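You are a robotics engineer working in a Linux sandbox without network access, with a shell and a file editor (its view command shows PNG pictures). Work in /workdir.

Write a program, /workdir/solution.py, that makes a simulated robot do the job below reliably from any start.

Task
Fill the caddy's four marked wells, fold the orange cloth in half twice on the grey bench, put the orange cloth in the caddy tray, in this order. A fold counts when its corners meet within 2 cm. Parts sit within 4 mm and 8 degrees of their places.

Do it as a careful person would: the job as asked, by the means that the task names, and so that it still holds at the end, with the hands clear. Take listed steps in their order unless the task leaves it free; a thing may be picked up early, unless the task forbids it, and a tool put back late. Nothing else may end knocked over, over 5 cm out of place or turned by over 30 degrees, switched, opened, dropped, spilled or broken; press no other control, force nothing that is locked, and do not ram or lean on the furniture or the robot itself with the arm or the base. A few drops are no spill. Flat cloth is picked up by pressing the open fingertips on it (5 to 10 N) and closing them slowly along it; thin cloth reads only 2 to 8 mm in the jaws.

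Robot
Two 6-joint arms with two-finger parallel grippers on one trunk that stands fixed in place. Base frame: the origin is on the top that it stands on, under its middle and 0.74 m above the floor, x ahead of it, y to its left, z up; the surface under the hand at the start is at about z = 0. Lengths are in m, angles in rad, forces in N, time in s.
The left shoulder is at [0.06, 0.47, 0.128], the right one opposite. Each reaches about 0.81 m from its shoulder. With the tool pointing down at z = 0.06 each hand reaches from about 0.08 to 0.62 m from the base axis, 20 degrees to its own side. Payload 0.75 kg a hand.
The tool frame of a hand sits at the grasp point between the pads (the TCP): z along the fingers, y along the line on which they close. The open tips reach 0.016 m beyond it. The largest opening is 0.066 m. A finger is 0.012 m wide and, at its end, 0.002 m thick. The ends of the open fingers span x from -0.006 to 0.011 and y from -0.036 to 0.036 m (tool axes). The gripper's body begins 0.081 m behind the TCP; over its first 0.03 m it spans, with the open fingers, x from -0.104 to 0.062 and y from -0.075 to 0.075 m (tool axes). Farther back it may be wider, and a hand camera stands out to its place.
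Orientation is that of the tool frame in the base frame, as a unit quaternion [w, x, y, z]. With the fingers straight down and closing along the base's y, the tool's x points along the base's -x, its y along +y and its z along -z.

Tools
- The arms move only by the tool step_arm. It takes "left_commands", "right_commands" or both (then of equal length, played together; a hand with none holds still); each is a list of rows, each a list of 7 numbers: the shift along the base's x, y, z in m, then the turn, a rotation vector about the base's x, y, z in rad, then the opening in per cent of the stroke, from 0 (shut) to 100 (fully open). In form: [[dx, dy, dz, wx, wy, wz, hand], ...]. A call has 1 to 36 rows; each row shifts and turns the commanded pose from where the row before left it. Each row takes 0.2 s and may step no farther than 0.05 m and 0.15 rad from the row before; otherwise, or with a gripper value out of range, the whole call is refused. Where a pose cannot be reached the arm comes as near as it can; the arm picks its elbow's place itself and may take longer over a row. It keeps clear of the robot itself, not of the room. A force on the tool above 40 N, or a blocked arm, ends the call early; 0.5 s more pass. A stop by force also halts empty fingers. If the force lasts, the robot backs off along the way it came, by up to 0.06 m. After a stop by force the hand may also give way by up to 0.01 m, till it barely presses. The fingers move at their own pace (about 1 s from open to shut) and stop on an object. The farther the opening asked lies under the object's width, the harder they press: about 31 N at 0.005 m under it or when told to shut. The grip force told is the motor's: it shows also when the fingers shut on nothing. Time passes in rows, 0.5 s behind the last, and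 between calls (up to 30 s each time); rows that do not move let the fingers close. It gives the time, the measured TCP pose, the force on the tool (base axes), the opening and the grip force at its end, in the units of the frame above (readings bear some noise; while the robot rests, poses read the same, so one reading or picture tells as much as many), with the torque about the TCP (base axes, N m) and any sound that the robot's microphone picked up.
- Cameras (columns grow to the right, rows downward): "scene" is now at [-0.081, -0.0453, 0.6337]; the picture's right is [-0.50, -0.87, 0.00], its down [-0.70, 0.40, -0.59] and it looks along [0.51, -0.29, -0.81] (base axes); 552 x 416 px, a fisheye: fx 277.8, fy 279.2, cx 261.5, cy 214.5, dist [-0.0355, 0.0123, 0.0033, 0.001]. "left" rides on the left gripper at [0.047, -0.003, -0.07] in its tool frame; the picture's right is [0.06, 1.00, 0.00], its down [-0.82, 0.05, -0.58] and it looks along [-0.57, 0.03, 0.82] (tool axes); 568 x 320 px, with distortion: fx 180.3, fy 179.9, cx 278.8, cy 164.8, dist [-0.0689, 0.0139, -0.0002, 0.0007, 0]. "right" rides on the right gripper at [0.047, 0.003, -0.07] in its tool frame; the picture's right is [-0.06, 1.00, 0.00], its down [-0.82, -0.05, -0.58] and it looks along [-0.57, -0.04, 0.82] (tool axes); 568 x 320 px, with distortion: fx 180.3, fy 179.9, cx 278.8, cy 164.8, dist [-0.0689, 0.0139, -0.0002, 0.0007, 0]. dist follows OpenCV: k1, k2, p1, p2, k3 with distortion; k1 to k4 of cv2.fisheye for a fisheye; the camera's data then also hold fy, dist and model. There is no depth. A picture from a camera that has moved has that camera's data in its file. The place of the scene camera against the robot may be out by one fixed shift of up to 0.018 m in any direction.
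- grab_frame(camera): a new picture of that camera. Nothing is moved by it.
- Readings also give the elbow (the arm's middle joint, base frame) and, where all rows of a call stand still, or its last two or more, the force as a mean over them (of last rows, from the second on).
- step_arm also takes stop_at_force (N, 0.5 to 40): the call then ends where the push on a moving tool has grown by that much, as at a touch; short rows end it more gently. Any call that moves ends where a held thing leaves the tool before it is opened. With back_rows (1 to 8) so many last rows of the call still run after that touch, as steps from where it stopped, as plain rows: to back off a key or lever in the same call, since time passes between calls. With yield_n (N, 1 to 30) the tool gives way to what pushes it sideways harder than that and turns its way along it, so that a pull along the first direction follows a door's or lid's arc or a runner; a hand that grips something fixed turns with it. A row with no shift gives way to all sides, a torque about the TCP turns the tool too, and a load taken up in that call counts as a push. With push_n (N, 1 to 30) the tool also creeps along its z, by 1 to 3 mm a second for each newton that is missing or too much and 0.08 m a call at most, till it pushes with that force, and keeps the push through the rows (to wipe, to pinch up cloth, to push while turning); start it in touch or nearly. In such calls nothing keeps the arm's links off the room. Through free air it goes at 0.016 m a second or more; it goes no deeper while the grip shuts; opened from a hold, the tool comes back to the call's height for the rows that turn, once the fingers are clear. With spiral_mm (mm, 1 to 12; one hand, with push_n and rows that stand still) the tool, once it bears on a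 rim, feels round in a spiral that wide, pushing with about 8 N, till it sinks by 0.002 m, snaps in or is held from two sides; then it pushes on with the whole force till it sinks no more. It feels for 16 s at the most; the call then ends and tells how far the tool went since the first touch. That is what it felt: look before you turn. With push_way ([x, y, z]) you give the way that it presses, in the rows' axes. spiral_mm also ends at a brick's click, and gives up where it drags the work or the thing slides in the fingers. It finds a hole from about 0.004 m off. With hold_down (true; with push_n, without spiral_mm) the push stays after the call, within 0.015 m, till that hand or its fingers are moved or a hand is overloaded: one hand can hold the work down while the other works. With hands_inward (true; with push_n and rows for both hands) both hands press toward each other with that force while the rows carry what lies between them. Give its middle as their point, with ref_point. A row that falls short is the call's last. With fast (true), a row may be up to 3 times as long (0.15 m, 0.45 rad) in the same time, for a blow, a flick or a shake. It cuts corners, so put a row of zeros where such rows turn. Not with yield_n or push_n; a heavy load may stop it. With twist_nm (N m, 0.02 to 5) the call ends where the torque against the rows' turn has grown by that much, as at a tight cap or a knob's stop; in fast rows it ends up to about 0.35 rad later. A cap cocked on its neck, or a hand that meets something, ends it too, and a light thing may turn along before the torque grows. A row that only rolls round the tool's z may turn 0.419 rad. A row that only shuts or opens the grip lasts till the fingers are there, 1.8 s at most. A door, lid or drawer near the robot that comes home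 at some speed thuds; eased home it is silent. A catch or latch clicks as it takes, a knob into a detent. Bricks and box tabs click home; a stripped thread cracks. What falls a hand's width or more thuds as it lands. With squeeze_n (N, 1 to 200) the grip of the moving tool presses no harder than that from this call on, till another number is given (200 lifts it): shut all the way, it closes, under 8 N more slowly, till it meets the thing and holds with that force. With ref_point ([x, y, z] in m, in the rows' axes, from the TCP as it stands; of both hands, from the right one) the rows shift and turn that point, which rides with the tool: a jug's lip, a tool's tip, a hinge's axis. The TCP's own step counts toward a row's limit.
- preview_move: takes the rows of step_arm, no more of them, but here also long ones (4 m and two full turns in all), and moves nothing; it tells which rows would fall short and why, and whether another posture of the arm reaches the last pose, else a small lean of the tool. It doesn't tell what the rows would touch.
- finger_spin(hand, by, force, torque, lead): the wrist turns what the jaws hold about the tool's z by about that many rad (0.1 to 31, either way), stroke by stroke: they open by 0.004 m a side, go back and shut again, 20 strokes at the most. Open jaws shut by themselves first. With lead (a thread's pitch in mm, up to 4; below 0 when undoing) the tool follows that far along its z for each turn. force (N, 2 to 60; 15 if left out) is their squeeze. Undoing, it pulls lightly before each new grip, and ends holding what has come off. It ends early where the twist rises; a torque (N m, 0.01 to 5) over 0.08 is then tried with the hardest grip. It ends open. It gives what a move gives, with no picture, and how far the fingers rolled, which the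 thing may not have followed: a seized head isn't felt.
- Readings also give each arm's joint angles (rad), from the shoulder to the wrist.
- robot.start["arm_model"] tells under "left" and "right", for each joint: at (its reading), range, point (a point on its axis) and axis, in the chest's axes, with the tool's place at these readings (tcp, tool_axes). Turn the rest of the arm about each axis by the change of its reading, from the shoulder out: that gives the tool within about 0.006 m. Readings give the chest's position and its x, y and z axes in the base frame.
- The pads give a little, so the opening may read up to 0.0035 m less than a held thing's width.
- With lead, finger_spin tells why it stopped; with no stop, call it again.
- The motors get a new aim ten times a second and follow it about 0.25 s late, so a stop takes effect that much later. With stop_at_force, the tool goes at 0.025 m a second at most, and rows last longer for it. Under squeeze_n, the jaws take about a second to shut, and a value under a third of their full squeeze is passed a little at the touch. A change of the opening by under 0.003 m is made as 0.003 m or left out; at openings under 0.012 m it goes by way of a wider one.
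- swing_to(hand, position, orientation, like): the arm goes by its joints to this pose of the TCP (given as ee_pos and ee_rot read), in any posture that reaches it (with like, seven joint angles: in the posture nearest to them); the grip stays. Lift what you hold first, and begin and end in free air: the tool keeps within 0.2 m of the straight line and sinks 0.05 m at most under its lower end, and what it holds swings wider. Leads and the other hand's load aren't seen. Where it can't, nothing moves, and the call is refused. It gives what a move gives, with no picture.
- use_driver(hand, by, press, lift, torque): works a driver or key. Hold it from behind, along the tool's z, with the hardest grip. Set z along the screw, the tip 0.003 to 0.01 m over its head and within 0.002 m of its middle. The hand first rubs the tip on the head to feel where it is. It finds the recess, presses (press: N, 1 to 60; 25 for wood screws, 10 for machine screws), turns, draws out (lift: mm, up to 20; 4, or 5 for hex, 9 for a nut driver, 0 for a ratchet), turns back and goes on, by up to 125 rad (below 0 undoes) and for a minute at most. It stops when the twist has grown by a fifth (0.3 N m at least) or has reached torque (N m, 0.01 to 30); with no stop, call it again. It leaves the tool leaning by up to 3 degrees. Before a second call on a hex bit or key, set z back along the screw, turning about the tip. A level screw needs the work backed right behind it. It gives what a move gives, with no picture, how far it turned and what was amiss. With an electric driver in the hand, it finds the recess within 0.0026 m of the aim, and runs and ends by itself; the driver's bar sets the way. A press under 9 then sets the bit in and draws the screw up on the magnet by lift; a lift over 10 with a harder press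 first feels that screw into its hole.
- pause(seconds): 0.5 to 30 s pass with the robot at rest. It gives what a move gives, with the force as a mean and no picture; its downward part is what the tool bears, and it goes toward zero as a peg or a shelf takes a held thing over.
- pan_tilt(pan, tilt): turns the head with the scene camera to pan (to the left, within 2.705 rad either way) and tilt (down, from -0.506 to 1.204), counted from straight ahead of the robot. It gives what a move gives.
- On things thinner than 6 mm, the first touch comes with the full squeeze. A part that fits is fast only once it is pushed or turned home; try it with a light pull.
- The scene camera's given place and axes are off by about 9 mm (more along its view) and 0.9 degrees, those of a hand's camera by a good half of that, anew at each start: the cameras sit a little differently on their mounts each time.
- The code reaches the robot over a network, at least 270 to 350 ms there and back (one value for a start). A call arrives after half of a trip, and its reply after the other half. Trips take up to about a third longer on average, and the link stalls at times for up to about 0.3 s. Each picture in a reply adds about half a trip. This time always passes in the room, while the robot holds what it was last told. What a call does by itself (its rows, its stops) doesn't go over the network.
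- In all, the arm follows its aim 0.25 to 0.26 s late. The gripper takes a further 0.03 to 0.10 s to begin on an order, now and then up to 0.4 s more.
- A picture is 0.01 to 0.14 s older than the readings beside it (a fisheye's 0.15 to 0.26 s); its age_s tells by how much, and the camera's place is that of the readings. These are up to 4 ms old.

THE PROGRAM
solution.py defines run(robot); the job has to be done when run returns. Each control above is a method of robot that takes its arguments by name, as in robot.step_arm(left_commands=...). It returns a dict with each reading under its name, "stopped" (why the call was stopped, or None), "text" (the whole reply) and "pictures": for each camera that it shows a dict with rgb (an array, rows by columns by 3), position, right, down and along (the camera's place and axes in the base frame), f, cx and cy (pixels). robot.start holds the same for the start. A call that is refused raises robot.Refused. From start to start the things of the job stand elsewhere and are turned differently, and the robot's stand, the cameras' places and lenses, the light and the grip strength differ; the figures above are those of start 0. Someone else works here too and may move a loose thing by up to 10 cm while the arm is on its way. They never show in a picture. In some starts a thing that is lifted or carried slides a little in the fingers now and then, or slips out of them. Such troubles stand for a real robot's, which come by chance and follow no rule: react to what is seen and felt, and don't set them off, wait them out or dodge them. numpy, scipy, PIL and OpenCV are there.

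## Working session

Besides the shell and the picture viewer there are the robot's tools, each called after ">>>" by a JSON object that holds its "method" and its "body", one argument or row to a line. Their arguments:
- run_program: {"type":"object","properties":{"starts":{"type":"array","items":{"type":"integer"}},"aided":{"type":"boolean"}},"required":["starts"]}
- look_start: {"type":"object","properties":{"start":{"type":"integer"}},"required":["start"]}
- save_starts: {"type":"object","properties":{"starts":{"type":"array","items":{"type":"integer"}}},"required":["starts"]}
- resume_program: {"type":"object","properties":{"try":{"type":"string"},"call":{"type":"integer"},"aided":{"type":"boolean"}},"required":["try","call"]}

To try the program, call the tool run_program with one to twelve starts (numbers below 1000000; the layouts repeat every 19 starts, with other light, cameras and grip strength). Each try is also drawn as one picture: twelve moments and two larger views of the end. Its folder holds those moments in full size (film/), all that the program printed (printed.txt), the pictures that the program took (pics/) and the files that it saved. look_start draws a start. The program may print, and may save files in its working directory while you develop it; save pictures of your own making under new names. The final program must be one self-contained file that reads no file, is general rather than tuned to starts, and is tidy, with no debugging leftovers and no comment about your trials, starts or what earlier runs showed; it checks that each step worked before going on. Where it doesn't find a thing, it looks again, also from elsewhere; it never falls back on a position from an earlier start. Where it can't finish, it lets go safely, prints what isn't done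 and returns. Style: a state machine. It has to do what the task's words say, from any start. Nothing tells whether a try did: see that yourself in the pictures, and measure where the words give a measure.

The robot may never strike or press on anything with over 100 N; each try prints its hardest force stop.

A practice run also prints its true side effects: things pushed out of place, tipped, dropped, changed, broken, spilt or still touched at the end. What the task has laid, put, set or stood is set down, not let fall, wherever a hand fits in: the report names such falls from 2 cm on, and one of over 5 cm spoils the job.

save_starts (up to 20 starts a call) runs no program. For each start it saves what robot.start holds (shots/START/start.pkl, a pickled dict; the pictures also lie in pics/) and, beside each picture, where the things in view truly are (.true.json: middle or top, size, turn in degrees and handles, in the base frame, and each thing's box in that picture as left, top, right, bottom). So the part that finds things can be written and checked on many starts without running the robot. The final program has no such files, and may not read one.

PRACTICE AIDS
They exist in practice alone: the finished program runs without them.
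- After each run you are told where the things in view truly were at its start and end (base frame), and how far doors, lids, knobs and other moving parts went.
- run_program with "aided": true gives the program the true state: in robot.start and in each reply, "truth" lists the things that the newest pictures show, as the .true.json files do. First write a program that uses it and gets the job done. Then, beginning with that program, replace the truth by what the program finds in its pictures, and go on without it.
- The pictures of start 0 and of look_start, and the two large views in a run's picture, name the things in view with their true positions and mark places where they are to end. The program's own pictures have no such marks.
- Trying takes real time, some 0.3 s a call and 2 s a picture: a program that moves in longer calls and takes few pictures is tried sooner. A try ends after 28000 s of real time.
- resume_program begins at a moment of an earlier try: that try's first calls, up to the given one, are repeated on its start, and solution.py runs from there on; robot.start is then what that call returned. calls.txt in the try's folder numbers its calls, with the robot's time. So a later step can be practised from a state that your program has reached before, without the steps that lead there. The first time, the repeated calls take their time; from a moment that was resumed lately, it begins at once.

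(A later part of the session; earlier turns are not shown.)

```bash
cd /workdir; cat dev/p5_cloth.py dev/p7_dbg.py; cat dev/p9_fold.py
```

```text
# ---------------------------------------------------------------- the cloth

SIDE = 0.275                # length of the cloth's edges
INSET = 0.021               # a corner is pinched this far in along its diagonal
JAWS = 0.06                 # opening at which a pinch begins

Corner = namedtuple("Corner", "score tip inward")
Pinch = namedtuple("Pinch", "cost corner axes")


def fit_line(points):
    """The middle of the points, their direction from the first to the last, and how far they stray from it."""
    middle = points.mean(0)
    _, spread, axes = np.linalg.svd(points - middle, full_matrices=False)
    return middle, axes[0] * np.sign(axes[0] @ (points[-1] - points[0])), spread[1] / np.sqrt(len(points))


def crossing(a, along_a, b, along_b):
    return a + along_a * np.cross(b - a, along_b)[2] / (np.cross(along_a, along_b)[2] + 1e-12)


class Outline:
    """The cloth's outline on the bench as one picture shows it, counter-clockwise in even steps."""

    STEP = 0.002

    def __init__(self, view, middle, half, cell):
        self.plan = plan = Plan(middle, half, cell, 0.002)
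        orange = np.uint8(plan.lay(view, view.mask("orange", 1.2) & view.free) > 0.5)
        contours = cv2.findContours(orange, cv2.RETR_EXTERNAL, cv2.CHAIN_APPROX_NONE)[0]
        contour = max(contours, key=cv2.contourArea, default=np.zeros((1, 1, 2), np.int32))
        self.area = cv2.contourArea(contour) * cell ** 2
        if self.area < 3e-4:
            raise Setback("the cloth is not in sight")
        points = gaussian_filter1d(plan.place(contour[::-1, 0]), 1.0, axis=0, mode="wrap")
        length = np.r_[0, np.cumsum(np.linalg.norm(np.diff(points, axis=0), axis=1))]
        steps = np.arange(0, length[-1], self.STEP)
        self.points = np.c_[np.interp(steps, length, points[:, 0]), np.interp(steps, length, points[:, 1]), 0 * steps]
        clear = cv2.erode(np.uint8(view.free), np.ones((7, 7), np.uint8), borderValue=0)
        self.seen = view.holds(clear, view.project(self.points)) & (np.abs(self.points - middle)[:, :2].max(1) < half - 3 * cell)
        self.middle = level(plan.place(np.argwhere(plan.fill(self.points))[:, ::-1].mean(0)))
        self.view = view  #D

    def arm(self, index, side, length):
        """The outline that leads off a point to one side, as far as it is seen."""
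        indices = (index + side * np.arange(2, int(length / self.STEP))) % len(self.points)
        return self.points[indices[np.cumprod(self.seen[indices]) > 0]]

    def corners(self, length=0.045):
        """The outline's tips, best first; the score is near 1 for a sharp right angle between straight edges."""
        ahead, behind = (unit(np.roll(self.points, shift, axis=0) - self.points) for shift in (-7, 7))
        bend = np.arctan2(np.cross(-behind, ahead)[:, 2], (-behind * ahead).sum(1))
        corners = []
        for index in np.flatnonzero((bend > 0.6) & (bend == maximum_filter1d(bend, 13, mode="wrap")) & self.seen):
            arms = [self.arm(index, side, length) for side in (1, -1)]
            if min(map(len, arms)) < 6:
                continue
            (a, along_a, stray_a), (b, along_b, stray_b) = map(fit_line, arms)
            tip, angle = crossing(a, along_a, b, along_b), np.arccos(np.clip(along_a @ along_b, -1, 1))
            blunt = np.linalg.norm(tip - self.points[index])
            flaws = np.array([(angle - 1.53) / 0.3, stray_a / 0.002, stray_b / 0.002, blunt / 0.007])
            corners.append(Corner(1 / (1 + flaws @ flaws), tip if blunt < 0.006 else self.points[index], unit(along_a + along_b)))
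        return sorted(corners, key=first, reverse=True)


def pinch_at(corner, axes):
    """The TCP that has the fingertips on the bench at a corner."""
    return corner.tip + INSET * corner.inward - axes @ TIP


def pinches(hand, corner, obstacles):
    """The ways to pinch a corner, cheapest first; both fingertips always meet the bench together."""
    near = np.vstack([obstacles[np.linalg.norm(obstacles[:, :2] - corner.tip[:2], axis=1) < 0.2], POLE])
    options = []
    for flip in (np.pi, 0.0):
        for skew in (0.0, 0.4, -0.4, 0.8, -0.8):
            for lean in (0.0, 0.2, -0.2, 0.4, -0.4, 0.6):
                axes = tool_axes(bearing(corner.inward) + flip + skew, lean)
                tcp = pinch_at(corner, axes)
                if reachable(hand, tcp, axes, 0.575) and reachable(hand, tcp + 0.03 * UP, axes):
                    room = clearance(tcp + hand_points(STROKE) @ axes.T, near)
                    cost = 2 * skew ** 2 + 3 * lean ** 2 + 0.3 * spin_of(hand, (tcp, axes)) ** 2
                    if room > 0.003:
                        options.append(Pinch(cost + max(0.0, 0.02 - room) ** 2 / 1e-4, corner, axes))
    return sorted(options, key=first)
import time, pickle  #D
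np.set_printoptions(precision=4, suppress=True, linewidth=220)  #D
DBG = dict(n=0, file=None, truth=None, count=0)  #D
def log(*a):  #D
    DBG["file"] = DBG["file"] or open("log.txt", "w")  #D
    print(f"#{DBG['n']}", *a, file=DBG["file"], flush=True)  #D
def draw(view, pixels, save=False, colour=(0, 255, 255), k=2):  #D
    if not hasattr(view, "im"): view.im = cv2.resize(np.uint8(np.clip(view.rgb * 170, 0, 255))[..., ::-1].copy(), None, fx=k, fy=k, interpolation=cv2.INTER_CUBIC)  #D
    for p in np.clip(pixels, -999, 999): cv2.circle(view.im, (int((p[0] + .5) * k), int((p[1] + .5) * k)), 1, colour, -1)  #D
    cv2.imwrite(f"d{DBG['n']:04d}.jpg", view.im)  #D
def keep(name, image): cv2.imwrite(f"{name}{DBG['n']:04d}.jpg", image)  #D
class Spy:  #D
    def __init__(s, robot): s.r, s.start, s.Refused, s.f = robot, robot.start, robot.Refused, open("data.pkl", "wb"); DBG["truth"] = robot.start.get("truth"); s.fix()  #D
    def fix(s):  #D
        if "left" not in (s.start.get("pictures") or {}) or "right" not in s.start["pictures"] or "left_ee_pos" not in s.start:  #D
            s.start = dict(s.pause(seconds=0.5)); s.start["pictures"] = {h: s.grab_frame(camera=h)["pictures"][h] for h in HANDS}  #D
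    def __getattr__(s, name):  #D
        def call(**k):  #D
            r = getattr(s.r, name)(**k); DBG["n"] += 1  #D
            if r.get("truth"): DBG["truth"] = r["truth"]  #D
            q = {a: v for a, v in r.items() if a != "pictures"}; q["pictures"] = {c: {a: v for a, v in p.items() if a != "rgb"} for c, p in (r.get("pictures") or {}).items()}  #D
            pickle.dump(dict(n=DBG["n"], name=name, k=k, r=q), s.f); s.f.flush()  #D
            return r  #D
        return call  #D
def truth(name="orange cloth"): return next((t for t in DBG["truth"] or [] if t["name"] == name), None)  #D
def show(outline, corners=(), marks=(), name="c"):  #D
    plan = outline.plan; k = 420 / plan.size; im = cv2.resize(np.uint8(np.clip(plan.lay(outline.view, outline.view.rgb) * 170, 0, 255))[..., ::-1].transpose(1, 0, 2)[::-1, ::-1].copy(), None, fx=k, fy=k, interpolation=cv2.INTER_CUBIC)  #D
    px = lambda p: tuple(int(v) for v in (plan.size - 0.5 - plan.cells(p)[::-1]) * k)  #D
    for i, c in enumerate(corners):  #D
        cv2.line(im, px(c.tip), px(c.tip - 0.015 * c.inward), (255, 0, 0), 1); cv2.putText(im, f"{c.score:.2f}"[1:], px(c.tip - 0.02 * c.inward), 0, 0.4, (255, 0, 0), 1)  #D
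    for m in marks: cv2.circle(im, px(m), 4, (0, 0, 255), 1)  #D
    t = truth()  #D
    if t:  #D
        for i, c in enumerate(t["own_corners"]): cv2.putText(im, str(i), tuple(np.add(px(np.array(c)), (-4, 4))), 0, 0.4, (0, 110, 0), 1)  #D
        log("TRUTH", t["lies_open"], np.array(t["own_corners"]).ravel())  #D
    keep(name, im)  #D
def snap(view, name): keep(name, cv2.cvtColor(np.uint8(np.clip(view.rgb * 170, 0, 255)), cv2.COLOR_RGB2BGR))  #D

class Job(Wells):

    def __init__(self, robot):
        super().__init__(robot)
        self.style = int(abs(self.arms.mount["left"][0][0]) * 1e4 + robot.start["pictures"]["left"]["f"] * 10) % 2  #D
        self.tilts = {hand: [] for hand in HANDS}

    def see_cloth(self):
        """Parks the hands and takes the cloth's outline from the scene camera."""
        self.park()
        self.arms.head(0.25, 1.05)
        view = self.arms.look("scene")
        view.free = ~np.any([part.cover(view, pose, 0.01) for part, pose in self.parts.items()], 0)
        outline = Outline(view, np.array([0.36, 0.12, 0.0]), 0.36, 0.002)
        show(outline, outline.corners(), name="s")  #D
        return outline

    def find_lane(self):
        """The y of the strip of bench that has most room."""
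        obstacles = self.obstacles()
        beside = obstacles[(obstacles[:, 0] > 0.12) & (obstacles[:, 0] < 0.56)]
        ys = np.arange(0.0, 0.22, 0.005)
        room = (np.abs(beside[:, 1] - ys[:, None]) - beside[:, 2]).min(1)
        log("lane", ys[room.argmax()], room.max())  #D
        return ys[room.argmax()]

    def see_corner(self, hand, corner, reach):
        """The corner as a hand's camera shows it, within reach of where it was expected."""
        outline = Outline(self.arms.look(hand), corner.tip, 0.11, 0.001)
        found = [c for c in outline.corners(0.035)
                 if np.linalg.norm(c.tip - corner.tip) < reach and c.inward @ corner.inward > 0.7]
        show(outline, found, [corner.tip], "h")  #D
        if not found:
            raise Setback("the cloth's corner is not where it was")
        return max(found, key=lambda c: c.score - np.linalg.norm(c.tip - corner.tip) / reach)

    def sight(self, plans):
        """Looks at each hand's corner from two heights. How the corner seems to shift tells how the hand truly leans."""
        arms, paths = self.arms, {}
        for hand, plan in plans.items():
            arms.opening[hand] = STROKE
            goal = (pinch_at(plan.corner, plan.axes) + 0.1 * plan.axes[:, 2] / plan.axes[2, 2], plan.axes)
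            poses = route(hand, arms.pose[hand], goal, hand_points(STROKE), self.obstacles())
            paths[hand] = poses + poses[-1:] * (4 - len(poses))
        arms.move(paths, 0.045)
        far = {hand: (self.see_corner(hand, plan.corner, 0.05), arms.pose[hand][0][2]) for hand, plan in plans.items()}
        axes = {hand: turn(np.cross(plan.corner.inward, far[hand][0].inward)) @ plan.axes for hand, plan in plans.items()}
        arms.move({hand: [(pinch_at(far[hand][0], axes[hand]) + 0.025 * UP, axes[hand])] for hand in plans}, 0.025, 1.0)
        for hand, (before, height) in far.items():
            corner = self.see_corner(hand, before, 0.02)
            slope = (before.tip - corner.tip) / (height - arms.pose[hand][0][2])
            heading = turn(outward(hand, corner.tip) * UP)
            if min(before.score, corner.score) > 0.4 and np.linalg.norm(slope) < 0.15:
                self.tilts[hand].append((axes[hand][:, 1] @ heading, slope @ axes[hand][:, 1]))
            tilt = self.tilt(hand, axes[hand][:, 1] @ heading) * axes[hand][:, 1]
            log("corner", hand, round(before.score, 2), round(corner.score, 2), corner.tip, "off", (1000 * (corner.tip - plans[hand].corner.tip)).round(), "vis %.1f used %.1f" % (np.degrees(slope @ axes[hand][:, 1]), np.degrees(tilt @ axes[hand][:, 1])))  #D
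            plans[hand] = Pinch(plans[hand].cost, corner._replace(tip=corner.tip - 0.025 * tilt), turn(np.cross(tilt, UP)) @ axes[hand])

    def tilt(self, hand, across):
        """By how much a hand truly leans against a level direction (its arm's axes); later sightings count more."""
        rows = np.array([np.r_[way[:2], slope] for way, slope in self.tilts[hand]]).reshape(-1, 3)
        rows = np.vstack([rows * 0.7 ** np.arange(len(rows))[::-1, None], 0.15 * np.eye(2, 3)])
        return np.linalg.lstsq(rows[:, :2], rows[:, 2], rcond=None)[0] @ across[:2]

    def pinch(self, plans):
        """Sweeps a corner up between the fingertips of each of the hands; tells whether all of them hold it."""
        arms = self.arms
        self.sight(plans)
        goals = {hand: pinch_at(plan.corner, plan.axes) + 0.007 * UP for hand, plan in plans.items()}
        arms.opening.update({hand: JAWS for hand in plans})
        arms.move({hand: [(goals[hand], plans[hand].axes)] for hand in plans}, 0.01, 1.0)
        arms.settle(goals, np.zeros(3), np.array([0.003, 0.003, 0.006]))
        arms.touch(plans, 7)
        for hand in plans: log("touch", hand, (1000 * (arms.pose[hand][0] - pinch_at(*plans[hand][1:]))).round(1))  #D
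        for ramp in ((*np.linspace(JAWS, 0.012, 8)[1:], 0.0), (0.0,), (0.0,)):
            try:
                arms.press({hand: ramp for hand in plans}, 7)
                break
            except Setback:
                pass
        arms.shift({hand: 0.045 * UP for hand in plans}, 0.015)
        for hand in plans: log("PINCH", hand, arms.gap(hand), arms.squeeze(hand), round(plans[hand].cost, 1))  #D
        return all(map(self.has_cloth, plans))

    def has_cloth(self, hand):
        return self.arms.gap(hand) > 0.0006 and self.arms.squeeze(hand) > 2.5

    def let_go(self, hands):
        self.arms.grip({hand: 0.035 for hand in hands}, 3)
        self.arms.shift({hand: 0.08 * UP for hand in hands}, 0.03)

    def survey_cloth(self):
        self.outline = self.see_cloth()
        if not self.tries["cloth"]:
            gaps = np.linalg.norm(self.clutter[:, None, :2] - self.outline.points[:, :2], axis=2).min(1)
            self.clutter = self.clutter[(gaps > 0.035) & (np.linalg.norm(self.clutter[:, :2] - self.outline.middle[:2], axis=1) > 0.08)]
            self.lane = self.find_lane()
        self.tries["cloth"] += 1
        log("AREA", round(self.outline.area / SIDE ** 2, 2))  #D
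        if self.tries["cloth"] > 4 or self.outline.area > 0.97 * SIDE ** 2 and self.tries["spread"]:
            return None
        self.plans = self.plan_spread()
        return self.spread_cloth if self.plans else self.drag_corner

    def plan_spread(self):
        """Pinches for two corners that seem to share an edge, or None."""
        best, corners, obstacles = (12.0, None), [c for c in self.outline.corners() if c.score > 0.35], self.obstacles()
        for left, right in permutations(corners, 2):
            edge, span = unit(left.tip - right.tip), np.linalg.norm(left.tip - right.tip)
            sides = np.cross(edge, [left.inward, right.inward])[:, 2]
            slants = np.arccos([-edge @ left.inward, edge @ right.inward])
            doubt = ((slants - 0.75) ** 2).sum() / 0.1 + ((span - SIDE) / (0.02 if span > SIDE else 0.04)) ** 2
            if sides.prod() > 0 and doubt < 8 and edge[1] > -0.1:
                for a, b in product(pinches("left", left, obstacles)[:6], pinches("right", right, obstacles)[:6]):
                    cost = doubt + a.cost + b.cost + 5 * (2 - left.score - right.score) + (1 - edge[1]) ** 2
                    if cost < best[0] and apart((pinch_at(left, a.axes), a.axes), (pinch_at(right, b.axes), b.axes)):
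                        best = (cost, {"left": a, "right": b})
        log("spread cost", best[0])  #D
        return best[1]

    def drag_corner(self):
        """Drags a corner along the bench to an end of the lane, which draws the cloth open."""
        arms, hand, middle, options = self.arms, "left", self.outline.middle, []
        for corner, x in product(self.outline.corners(), (0.13, 0.64)):
            goal = np.array([x, self.lane, 0.0])
            gain = np.linalg.norm(goal - middle) - np.linalg.norm(corner.tip - middle)
            out = unit(corner.tip - middle) @ unit(goal - middle)
            for plan in pinches(hand, corner, self.obstacles())[:1]:
                options.append((plan.cost - 8 * corner.score - 20 * gain + (1 - out) ** 2 * 2, plan, goal))
        _, plan, goal = min(options, key=first)
        plans, pull = {hand: plan}, unit(goal - middle)
        twist = wrap(bearing(-pull) - bearing(plan.corner.inward))
        log("DRAG", self.style, plan.corner.tip, goal)  #D
        if self.style:
            if self.pinch(plans):
                tcp, axes = arms.pose[hand]
                spin = spin_of(hand, (goal, axes))
                axes = turn((np.clip(spin + twist, -2.2, 2.2) - spin) * UP) @ axes
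                arms.move({hand: [(goal + 0.035 * UP, axes), (goal + 0.01 * pull + 0.024 * UP, axes)]}, 0.02)
        else:
            self.sight(plans)
            spot, axes = pinch_at(*plans[hand][1:]), plans[hand].axes
            arms.move({hand: [(spot + 0.04 * UP, axes)]}, 0.02, 1.0)
            arms.grip({hand: 0.004})
            arms.move({hand: [(spot + 0.007 * UP, axes)]}, 0.015, 1.0)
            arms.touch([hand], 5)
            end = within_reach(hand, level(goal, arms.aim[hand][0][2]), axes)
            arms.move({hand: [end]}, 0.012, 0.0, push_n=5, push_way=[0, 0, -1])
            arms.aim[hand] = arms.pose[hand]
            arms.shift({hand: 0.03 * UP})
        self.let_go([hand])
        return self.survey_cloth

    def spread_cloth(self):
        """Hangs the cloth from two corners and lays it down with a drag."""
        arms, plans = self.arms, self.plans
        self.tries["spread"] += 1
        if self.pinch(plans):
            tips = {hand: plan.corner.tip for hand, plan in plans.items()}
            edge = unit(tips["left"] - tips["right"])
            body = np.sign(np.cross(plans["left"].corner.inward, edge)[2])       # 1 where the cloth lies beyond the edge
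            half = SIDE / 2 - 0.71 * INSET - 0.004

            def station(x, y, z, edge):
                poses = {}
                for hand, side in zip(HANDS, (1, -1)):
                    inward = body * np.cross(edge, UP) - side * edge
                    twist = wrap(bearing(inward) - bearing(plans[hand].corner.inward))
                    poses[hand] = (np.array([x, y, z]) + side * half * edge, turn(twist * UP) @ plans[hand].axes)
                return poses

            start, across = (tips["left"] + tips["right"]) / 2, np.array([0.0, 1.0, 0.0])
            over = start + 0.35 * (self.outline.middle - start)
            end = 0.32 - body * half
            stations = [station(*over[:2], 0.12, edge), station(0.32, self.lane, 0.3, across), station(end + body * 0.31, self.lane, 0.31, across)]
            arms.move({hand: [poses[hand] for poses in stations] for hand in HANDS}, 0.025, rest=3)
            snap(arms.look("scene"), "v"); log("HANG", body, [(arms.gap(h), arms.squeeze(h)) for h in HANDS])  #D
            stations = [station(end + body * back, self.lane, z, across) for back, z in ((0.29, 0.255), (0.08, 0.055), (0.0, 0.026))]
            arms.move({hand: [poses[hand] for poses in stations] for hand in HANDS}, 0.02)
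        self.let_go(HANDS)
        return self.survey_cloth

    def free_cloth(self):
        self.let_go(HANDS)
        return self.survey_cloth

    def run(self):
        state = self.survey
        while state and self.tries["setback"] < 12:
            log("== STATE", state.__name__, self.arms.reply["t"], self.move and self.move.part.name)  #D
            try:
                state = state()
            except Setback as setback:
                log("SETBACK", setback)  #D
                self.tries["setback"] += 1
                state = self.free_cloth if self.tries["cloth"] else self.recover


def run(robot):
    robot = Spy(robot)  #D
    Job(robot).run()
```

```bash
cd /workdir; cat dev/p8_job.py
```

```text
# ---------------------------------------------------------------- the job

PARK = {"left": (np.array([0.22, 0.5, 0.25]), tool_axes(0.0)), "right": (np.array([0.25, -0.47, 0.25]), tool_axes(0.0))}
LOOKOUTS = (("right", (0.28, -0.2, 0.3)), ("left", (0.28, 0.15, 0.3)), ("right", (0.45, -0.2, 0.26)),
            ("left", (0.45, 0.15, 0.26)))
SLIDES = [(slid, turned) for turned in (0.0, 0.2, -0.2, 0.45, -0.45)        # how a part may have moved in the fingers
          for slid in (0.0, 0.007, 0.014, 0.021, 0.028, 0.035, 0.042, -0.007)]
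PART_TRIES = 12


class Wells:
    """A state machine: each state does one step, checks it and returns the state that follows."""

    def __init__(self, robot):
        self.arms = Arms(robot)
        self.caddy = None
        self.caddy_seen = None          # the caddy as the scene camera has it
        self.caddy_error = None         # the caddy as the right hand has it, in the axes of caddy_seen
        self.parts = {}                 # where each part was last seen
        self.seated = set()
        self.misses = []                # (part, place) where a closer look did not find it
        self.tries = Counter()
        self.move = None                # the move under way
        self.held = None                # pose of the held part in tool axes
        self.clutter = np.zeros((0, 4))

    # ------------------------------------------------------------ shared steps

    def obstacles(self, but=None):
        rows = [POLE, self.clutter] + [footprint(part, pose) for part, pose in self.parts.items() if part is not but]
        if self.caddy is not None:
            corners = self.caddy.outline(margin=-0.004)
            for a, b in zip(corners, np.roll(corners, 1, axis=0)):
                rows += [[[*spot[:2], 0.004, Caddy.TOP]] for spot in np.linspace(a, b, 12)]
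        return np.vstack(rows)

    def travel(self, hand, goal, load=None, but=None, step=0.045):
        """Takes a hand, with the points of its load (tool axes), to a pose over whatever stands between."""
        points = hand_points(self.arms.opening[hand])
        points = points if load is None else np.vstack([points, load])
        self.arms.move({hand: route(hand, self.arms.pose[hand], goal, points, self.obstacles(but))}, step)

    def park(self):
        arms, paths = self.arms, {}
        for hand in HANDS:
            tcp, axes = arms.pose[hand]
            if np.linalg.norm(tcp - PARK[hand][0]) > 0.04:
                start = (level(tcp, max(tcp[2], 0.2)), axes)
                poses = route(hand, start, PARK[hand], hand_points(STROKE), self.obstacles())
                paths[hand] = [start] + poses + poses[-1:] * (4 - len(poses))
        if paths:
            arms.move(paths, 0.048)

    def overview(self):
        """Parks the hands and takes a scene picture, in which the caddy is found anew."""
        self.park()
        for pan in (0.0, -0.45, 0.45):
            self.arms.head(pan, 1.0)
            view = self.arms.look("scene")
            if self.seated:
                middle, yaws, spread = self.caddy.origin, self.caddy.yaw + np.arange(-0.6, 0.61, 0.15), 0.16
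            else:
                middle, yaws, spread = np.array([0.38, -0.1, 0.0]), np.arange(0, 6.28, 0.17), 0.33
            score, caddy = Caddy.search(view, middle, yaws, spread)
            log("overview caddy", score)  #D
            if score > 0.3:
                self.caddy_seen = Caddy.search(view, caddy.origin, caddy.yaw + np.arange(-0.15, 0.16, 0.02), 0.02)[1]
                self.place_caddy(self.caddy_seen)
                return view
        raise Setback("the caddy is not in sight")

    def place_caddy(self, caddy):
        self.caddy = caddy
        self.parts.update({part: caddy.seat(part) for part in self.seated})

    def map_clutter(self, view):
        """Notes where the bench is not bare, leaving out the caddy and the parts."""
        plan = Plan((0.36, 0.0), 0.62, 0.004)
        known = np.any([view.mask("teal", 0.5)] + [part.cover(view, pose, 0.008) for part, pose in self.parts.items()], 0)
        busy = plan.lay(view, ((view.sat > 0.14) | (view.val < 0.55)) & ~known) > 0.5
        busy &= plan.fill(self.caddy.outline(margin=0.03)) == 0
        busy &= (plan.points[..., 0] > 0.08) & (plan.points[..., 0] < WALL_X - 0.03)
        spots, counts = np.unique(np.round(plan.points[busy][:, :2] / 0.02), axis=0, return_counts=True)
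        spots = 0.02 * spots[counts > 2]
        soft = view.holds(view.mask("orange"), view.project(np.c_[spots, np.zeros(len(spots))]))
        self.clutter = np.c_[spots, np.full(len(spots), 0.01), np.where(soft, 0.03, 0.042)]

    # ------------------------------------------------------------ filling the wells

    def locate(self, view, part):
        """Looks for a part anywhere in a picture but in its well, standing or lying; gives the fit and its pose."""
        def doubt(spot):
            failed = sum(other is part and np.linalg.norm(level(spot - place)) < 0.08 for other, place in self.misses)
            return 0.15 * failed + (0.3 if abs(spot[1]) > 0.42 else 0) + (1 if abs(spot[1]) > 0.7 else 0)

        free = view.free
        view.free = free & ~np.any([other.cover(view, self.caddy.seat(other), 0.006) for other in self.seated] + [~free], 0)
        score, pose = part.search(view, doubt)
        if score < 0.6 or self.tries[part]:
            fallen = part.search(view, doubt, lying=True)
            log("lying", fallen)  #D
            score, pose = max((score, pose), (fallen[0] - 0.05, fallen[1]), key=first)
        view.free = free
        log("locate", part.name, score, pose)  #D
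        return score, pose

    def in_well(self, view, part):
        """How well the picture fits the part standing in its well."""
        free, view.free = view.free, view.free & ~view.mask("teal", 0.5)
        score, _ = part.slide(view, self.caddy.seat(part), 0.007, 0.001)
        view.free = free
        log("in_well", part.name, score)  #D
        return score

    def survey(self):
        """Finds the caddy and the parts. One that was seated may be hidden; it counts unless it is seen elsewhere."""
        view = self.overview()
        self.parts = {}
        for part in PARTS:
            inside = self.in_well(view, part)
            score, pose = self.locate(view, part) if inside < 0.4 else (0.0, None)
            if score > (0.65 if part in self.seated else 0.35) and (
                    inside < 0.15 or np.linalg.norm(pose.foot - self.caddy.seat(part).foot) > 0.02):
                self.seated.discard(part)
                self.parts[part] = pose
            elif inside > 0.15:
                self.seated.add(part)
        self.place_caddy(self.caddy)
        self.map_clutter(view)
        if len(self.seated) == len(PARTS):
            return self.survey_cloth
        return self.choose_part if len(self.parts) == len(PARTS) else self.search_bench

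    def search_bench(self):
        """Looks through the hand cameras for the parts that the scene camera does not show."""
        for hand, point in LOOKOUTS:
            missing = [part for part in PARTS if part not in self.parts]
            if missing:
                self.arms.opening[hand] = STROKE
                self.travel(hand, (np.array(point), tool_axes(outward(hand, np.array(point)), 0.1)))
                view = self.arms.look(hand)
                for part in missing:
                    score, pose = self.locate(view, part)
                    if score > 0.3:
                        self.parts[part] = pose
                self.park()
        return self.choose_part

    def plan_for(self, part):
        """Straight into the well if that is comfortable, else first to a better place or back onto its foot."""
        pose, obstacles = self.parts[part], self.obstacles(part)
        if pose.axis[2] < 0.7:
            spots = free_spots(obstacles, self.caddy, level(pose.foot), 4)
            move = plan_move(part, pose, [Pose(spot, UP) for spot in spots], HANDS, (0.95, 1.05, 1.15), obstacles)
            turned = [Pose(spot + part.radius * UP - part.grip * axis, axis) for spot in spots[:2] for axis in ring(10)]
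            if not np.isfinite(move.cost):
                turned = [goal for goal in turned if any(
                    best_grasp(hand, part, goal, 1.0, obstacles)[0] < 5 for hand in HANDS)]
                move = plan_move(part, pose, turned, HANDS, (1.57, 1.3, 1.85, 1.05, 2.1), obstacles)
            return move
        move = plan_move(part, pose, [self.caddy.seat(part)], ["right"], (0.2, 0.1, 0.0, 0.3, 0.4, 0.5, 0.6), obstacles)
        if move.cost > 6:
            spots = free_spots(obstacles, self.caddy, np.array([0.25, -0.1, 0.0]), 3)
            goals = [Pose(spot, UP) for spot in spots if np.linalg.norm(spot - pose.foot) > 0.06]
            relay = plan_move(part, pose, goals, HANDS, (0.2, 0.0, 0.4, 0.6, 0.8), obstacles)
            move = min(move, relay._replace(cost=relay.cost + 6 + 3 * self.tries[part]), key=first)
        return move

    def choose_part(self):
        """Takes the far wells first, so that the hand camera has the empty ones under it."""
        waiting = [part for part in self.parts if part not in self.seated and self.tries[part] < PART_TRIES]
        for part in sorted(waiting, key=lambda part: -np.linalg.norm(self.caddy.seat(part).foot - SHOULDER["right"])):
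            self.move = self.plan_for(part)
            log("plan", part.name, self.move.cost, self.move.hand, self.move.goal)  #D
            if np.isfinite(self.move.cost):
                self.tries[part] += 1
                return self.approach_part
        return None

    def see_part(self, view, part, tracking):
        """Finds a loose part in a hand camera's picture, where it was last seen or near there."""
        def upright(pose):
            return np.r_[pose.axis[:2] / 0.05, pose.foot[2] / 0.012]

        def fallen(pose):
            return np.r_[pose.axis[2] / 0.1, (pose.foot[2] - part.radius) / 0.012]

        last = self.parts[part]
        best = part.fit(view, last, upright if last.axis[2] > 0.7 else fallen) if tracking else (0.0, None)
        for lying in (False, True):
            if best[0] < 0.5:
                score, pose = part.search(view, lambda spot: int(np.linalg.norm(level(spot - last.foot)) > 0.18), lying)
                if score > 0.35:
                    best = max(best, part.fit(view, pose, fallen if lying else upright), key=first)
        log("see_part", part.name, best)  #D
        if best[1]: draw(view, part.edges(view, best[1])[1])  #D
        return best[1] if best[0] > 0.4 else None

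    def approach_part(self):
        """Looks at the part from above and from close by, and plans anew if it is not as it was planned for."""
        _, part, hand, axes, _, _ = self.move
        arms = self.arms
        if np.linalg.norm(arms.pose[other_hand(hand)][0] - PARK[other_hand(hand)][0]) > 0.04:
            self.park()
        arms.opening[hand] = STROKE
        for close in (False, True):
            last = self.parts[part]
            tcp = grasp_at(part, last, axes)
            if close:
                arms.move({hand: [(level(tcp, arms.pose[hand][0][2]), axes), (tcp + 0.04 * UP, axes)]}, 0.025, 1.0)
            else:
                self.travel(hand, (tcp + 0.095 * axes[:, 2] / axes[2, 2], axes))
            pose = self.see_part(arms.look(hand), part, close)
            if pose is None:
                self.misses.append((part, last.foot))
                return self.survey
            self.parts[part] = pose
            moved = np.linalg.norm(level(pose.foot - last.foot))
            if moved > (0.015 if close else 0.05) or pose.axis @ last.axis < 0.97:
                arms.shift({hand: 0.06 * close * UP})
                return self.choose_part
        return self.grip_part

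    def grip_part(self):
        _, part, hand, axes, _, _ = self.move
        arms, pose = self.arms, self.parts[part]
        if pose.axis[2] < 0.7:
            axes = turn(np.cross(axes[:, 1], unit(axes[:, 1] - pose.axis * (axes[:, 1] @ pose.axis)))) @ axes
        tcp = grasp_at(part, pose, axes)
        arms.opening[hand] = min(STROKE, part.width + 0.02)
        arms.move({hand: [(level(tcp, arms.pose[hand][0][2]), axes), (tcp, axes)]}, 0.015, 1.0)
        arms.settle({hand: tcp}, np.zeros(3), np.array([0.002, 0.002, 0.003]))
        tcp, axes = arms.pose[hand]
        self.held = Pose((pose.foot - tcp) @ axes * [1, 0, 1], unit(pose.axis @ axes * [1, 0, 1]))
        arms.grip({hand: part.width + 0.004})
        arms.grip({hand: 0.0})
        self.check_grip()
        return self.carry_part

    def check_grip(self):
        if self.arms.gap(self.move.hand) < 0.008:
            raise Setback(f"the {self.move.part.name} is not in the fingers")

    def see_held(self, view):
        """Measures how the part sits in the fingers, where it may have slid or turned; gives its pose."""
        self.check_grip()
        part, (tcp, axes) = self.move.part, self.arms.pose[self.move.hand]
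        last = Pose(tcp + axes @ self.held.foot, axes @ self.held.axis)
        up = (tcp - last.foot) @ last.axis
        free, view.free = view.free, view.free & ~self.caddy.mouth(view, part)
        best = (part.agreement(view, last) + 0.06, last)
        for slid, turned in SLIDES:
            if best[0] < 0.4 or slid == turned == 0:
                axis = turn(turned * axes[:, 1]) @ last.axis
                guess = Pose(last.foot + up * last.axis - (up + slid) * axis, axis)

                def prior(pose):
                    off = pose.foot - guess.foot + (up + slid) * (pose.axis - axis)
                    return np.r_[off @ axes / [0.004, 0.0015, 0.008], (pose.axis - axis) @ axes / [0.06, 0.04, 0.06]]

                share, pose = part.fit(view, guess, prior)
                best = max(best, (share - 2 * abs(slid) - 0.2 * abs(turned), pose), key=first)
        pose = best[1] if best[0] > 0.25 else last
        log("see_held", round(best[0], 2), (1000 * self.held.foot).round(1), "->", (1000 * (pose.foot - tcp) @ axes).round(1), np.degrees(pose.axis @ axes).round(1))  #D
        draw(view, part.edges(view, pose)[1])  #D
        self.held = Pose((pose.foot - tcp) @ axes, pose.axis @ axes)
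        view.free = free & ~part.cover(view, pose)
        return pose

    def holding_at(self, foot, axis, axes):
        """The tool pose near these axes that puts the held part's foot and axis there."""
        axes = turn(np.cross(axes @ self.held.axis, axis)) @ axes
        return foot - axes @ self.held.foot, axes

    def load(self):
        """Points round both ends of the held part (tool axes)."""
        part, (foot, axis) = self.move.part, self.held
        return np.vstack([end + part.radius * ring(8) @ frame(axis).T for end in (foot, foot + part.height * axis)])

    def carry_part(self):
        """Lifts the part, finds the caddy through the hand's camera and takes the part over its well."""
        _, part, hand, _, axes, goal = self.move
        arms = self.arms
        arms.shift({hand: 0.05 * UP}, 0.015)
        self.see_held(arms.look(hand))
        if np.linalg.norm(goal.foot - self.caddy.seat(part).foot) > 0.001:
            return self.stand_part
        seen, error = self.caddy_seen, self.caddy_error
        if error:
            self.place_caddy(Caddy(seen.at(error.origin), seen.axes @ error.axes))
        lean = np.arccos(-self.holding_at(goal.foot, UP, axes)[1][2, 2])
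        if not error or self.tries[part] > 1:
            self.place_caddy(self.look_for_caddy(0.15, 0.04)[1][-1])
        self.see_caddy(*self.look_for_caddy(0.08, -0.01), 0.01)
        seat = self.caddy.seat(part)
        if np.linalg.norm(seat.foot - goal.foot) > 0.05:
            cost, axes = best_grasp(hand, part, seat, lean, self.obstacles(part))
            if not np.isfinite(cost):
                raise Setback("the well is out of reach")
        self.travel(hand, self.holding_at(seat.foot + 0.05 * seat.axis, seat.axis, axes), self.load(), part, 0.02)
        return self.align_part

    def look_for_caddy(self, height, back):
        """Takes the held part that high over its well and that far short of it; gives a picture and guesses."""
        _, part, hand, _, axes, _ = self.move
        tcp, axes = self.holding_at(self.caddy.seat(part).foot + height * UP, UP, axes)
        axes = turn(max(np.arccos(-axes[2, 2]) - 0.22, 0.0) * axes[:, 1]) @ axes
        tcp = tcp + back * unit(level(axes[:, 0])) 
        while np.linalg.norm(tcp - WRIST_TO_TCP * axes[:, 2] - SHOULDER[hand]) > 0.58:
            tcp = tcp - 0.01 * way(outward(hand, tcp))
        self.travel(hand, (tcp, axes), self.load(), part, 0.03)
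        view = self.arms.look(hand)
        self.see_held(view)
        score, found = Caddy.search(view, self.caddy.origin, self.caddy.yaw + np.arange(-0.6, 0.61, 0.05), 0.13)
        log("caddy search", score, found and found.origin - self.caddy.origin)  #D
        return view, [self.caddy] + [found] * (score > 0.04)

    def see_caddy(self, view, guesses, leeway):
        """Fits the caddy in a hand camera's picture, leaving out what the parts in its wells cover."""
        def fit(guess):
            view.free = ~np.any([~free] + [part.cover(view, guess.seat(part), 0.002) for part in self.seated], 0)
            return guess.fit(view, self.move.part.well, leeway)

        free = view.free
        count, caddy = max(map(fit, guesses), key=first)
        if count < 45 and leeway > 0.003:
            shifted = [Caddy(guess.origin + shift, guess.axes) for guess in guesses
                       for shift in np.vstack([0.007 * ring(6), 0.015 * ring(10)])]
            count, caddy = max((count + 3, caddy), *map(fit, shifted), key=first)
        log("see_caddy", count, caddy.at(Caddy.WELLS[self.move.part.well]), np.degrees(caddy.axes[:2, 2]).round(1))  #D
        draw(view, view.project(caddy.at(caddy.edges(caddy.local(view.origin))[0])))  #D
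        draw(view, caddy.match(view, 2)[1], colour=(0, 0, 255))  #D
        if count < 20 and leeway > 0.003:
            raise Setback("the wells cannot be made out")
        if count >= 10:
            self.place_caddy(caddy)

    def see_offset(self, leeway):
        """From one picture of both: the held part's foot and axis against the mouth of its well (caddy axes)."""
        view = self.arms.look(self.move.hand)
        pose = self.see_held(view)
        self.see_caddy(view, [self.caddy], leeway)
        miss, axis = self.caddy.local(pose.foot) - Caddy.WELLS[self.move.part.well], pose.axis @ self.caddy.axes
        log("OFFSET", (1000 * miss).round(1), np.degrees(axis[:2]).round(1))  #D
        return miss, np.linalg.norm(axis[:2])

    def align_part(self):
        """Brings the foot just over the well, upright."""
        part, hand, arms = self.move.part, self.move.hand, self.arms
        for look in range(6):
            miss, lean = self.see_offset(0.002 if look else 0.006)
            if look and np.linalg.norm(miss[:2]) < 0.0008 + 0.0002 * look and 0.001 < miss[2] < 0.009 and lean < 0.06:
                break
            mouth, up = self.caddy.at(Caddy.WELLS[part.well]), self.caddy.axes[:, 2]
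            if lean > 0.03 or np.linalg.norm(miss[:2]) > 0.008:
                arms.move({hand: [self.holding_at(mouth + 0.018 * up, up, arms.pose[hand][1])]}, 0.015, 1.0)
            arms.settle({hand: mouth + 0.005 * up}, self.held.foot, np.array([0.0006, 0.0006, 0.002]), run_up=True)
        return self.seat_part

    def seat_part(self):
        """Lowers the part into the well, every other time feeling for it, and lets go only when it is seen to be in."""
        part, hand, arms = self.move.part, self.move.hand, self.arms
        if self.tries[part] % 2:
            arms.shift({hand: -0.016 * UP}, 0.003)
        else:
            arms.press({hand: [0.0] * 3}, 6, spiral_mm=5)
            log("SPIRAL", arms.reply["text"][:300])  #D
        miss, _ = self.see_offset(0.002)
        if miss[2] > -0.004 or np.linalg.norm(miss[:2]) > 0.005:
            arms.shift({hand: 0.04 * UP}, 0.01)
            self.tries[part] += 1
            if self.tries[part] >= PART_TRIES:
                raise Setback(f"the {part.name} does not go into its well")
            return self.align_part
        arms.shift({hand: -(Caddy.TOP - Caddy.FLOOR + miss[2] + 0.001) * UP}, 0.004)
        self.seated.add(part)
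        self.parts[part] = self.caddy.seat(part)
        self.caddy_error = Caddy(self.caddy_seen.local(self.caddy.origin), self.caddy_seen.axes.T @ self.caddy.axes)
        return self.release_part

    def stand_part(self):
        """Sets the held part down on the bench."""
        _, part, hand, _, axes, goal = self.move
        self.travel(hand, self.holding_at(goal.foot + 0.035 * UP, goal.axis, axes), self.load(), part, 0.03)
        self.see_held(self.arms.look(hand))
        self.arms.move({hand: [self.holding_at(goal.foot + 0.012 * UP, goal.axis, axes)]}, 0.01, 1.0)
        self.arms.touch([hand], 3)
        self.parts[part] = goal
        return self.release_part

    def release_part(self):
        hand, arms = self.move.hand, self.arms
        self.held = None
        arms.grip({hand: self.move.part.width + 0.014}, 3)
        arms.shift({hand: 0.09 * UP}, 0.02)
        return self.survey

    # ------------------------------------------------------------ setbacks

    def recover(self):
        """Puts back a part that is still held, frees the hands and starts from a new look."""
        arms = self.arms
        if self.held is not None:
            arms.grip({self.move.hand: 0.0})
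        if self.held is not None and arms.gap(self.move.hand) > 0.008:
            if self.move.goal is self.parts[self.move.part]:
                return self.lower_part
            self.move = self.move._replace(place=self.move.pick, goal=self.parts[self.move.part])
            arms.shift({self.move.hand: 0.04 * UP}, 0.02)
            self.see_held(arms.look(self.move.hand))
            return self.stand_part
        self.held = None
        arms.grip({hand: max(arms.gap(hand), 0.045) for hand in HANDS})
        return self.survey

    def lower_part(self):
        """The last resort for a held part: straight down until it rests."""
        self.held = None
        self.arms.touch([self.move.hand], 3)
        return self.release_part
```

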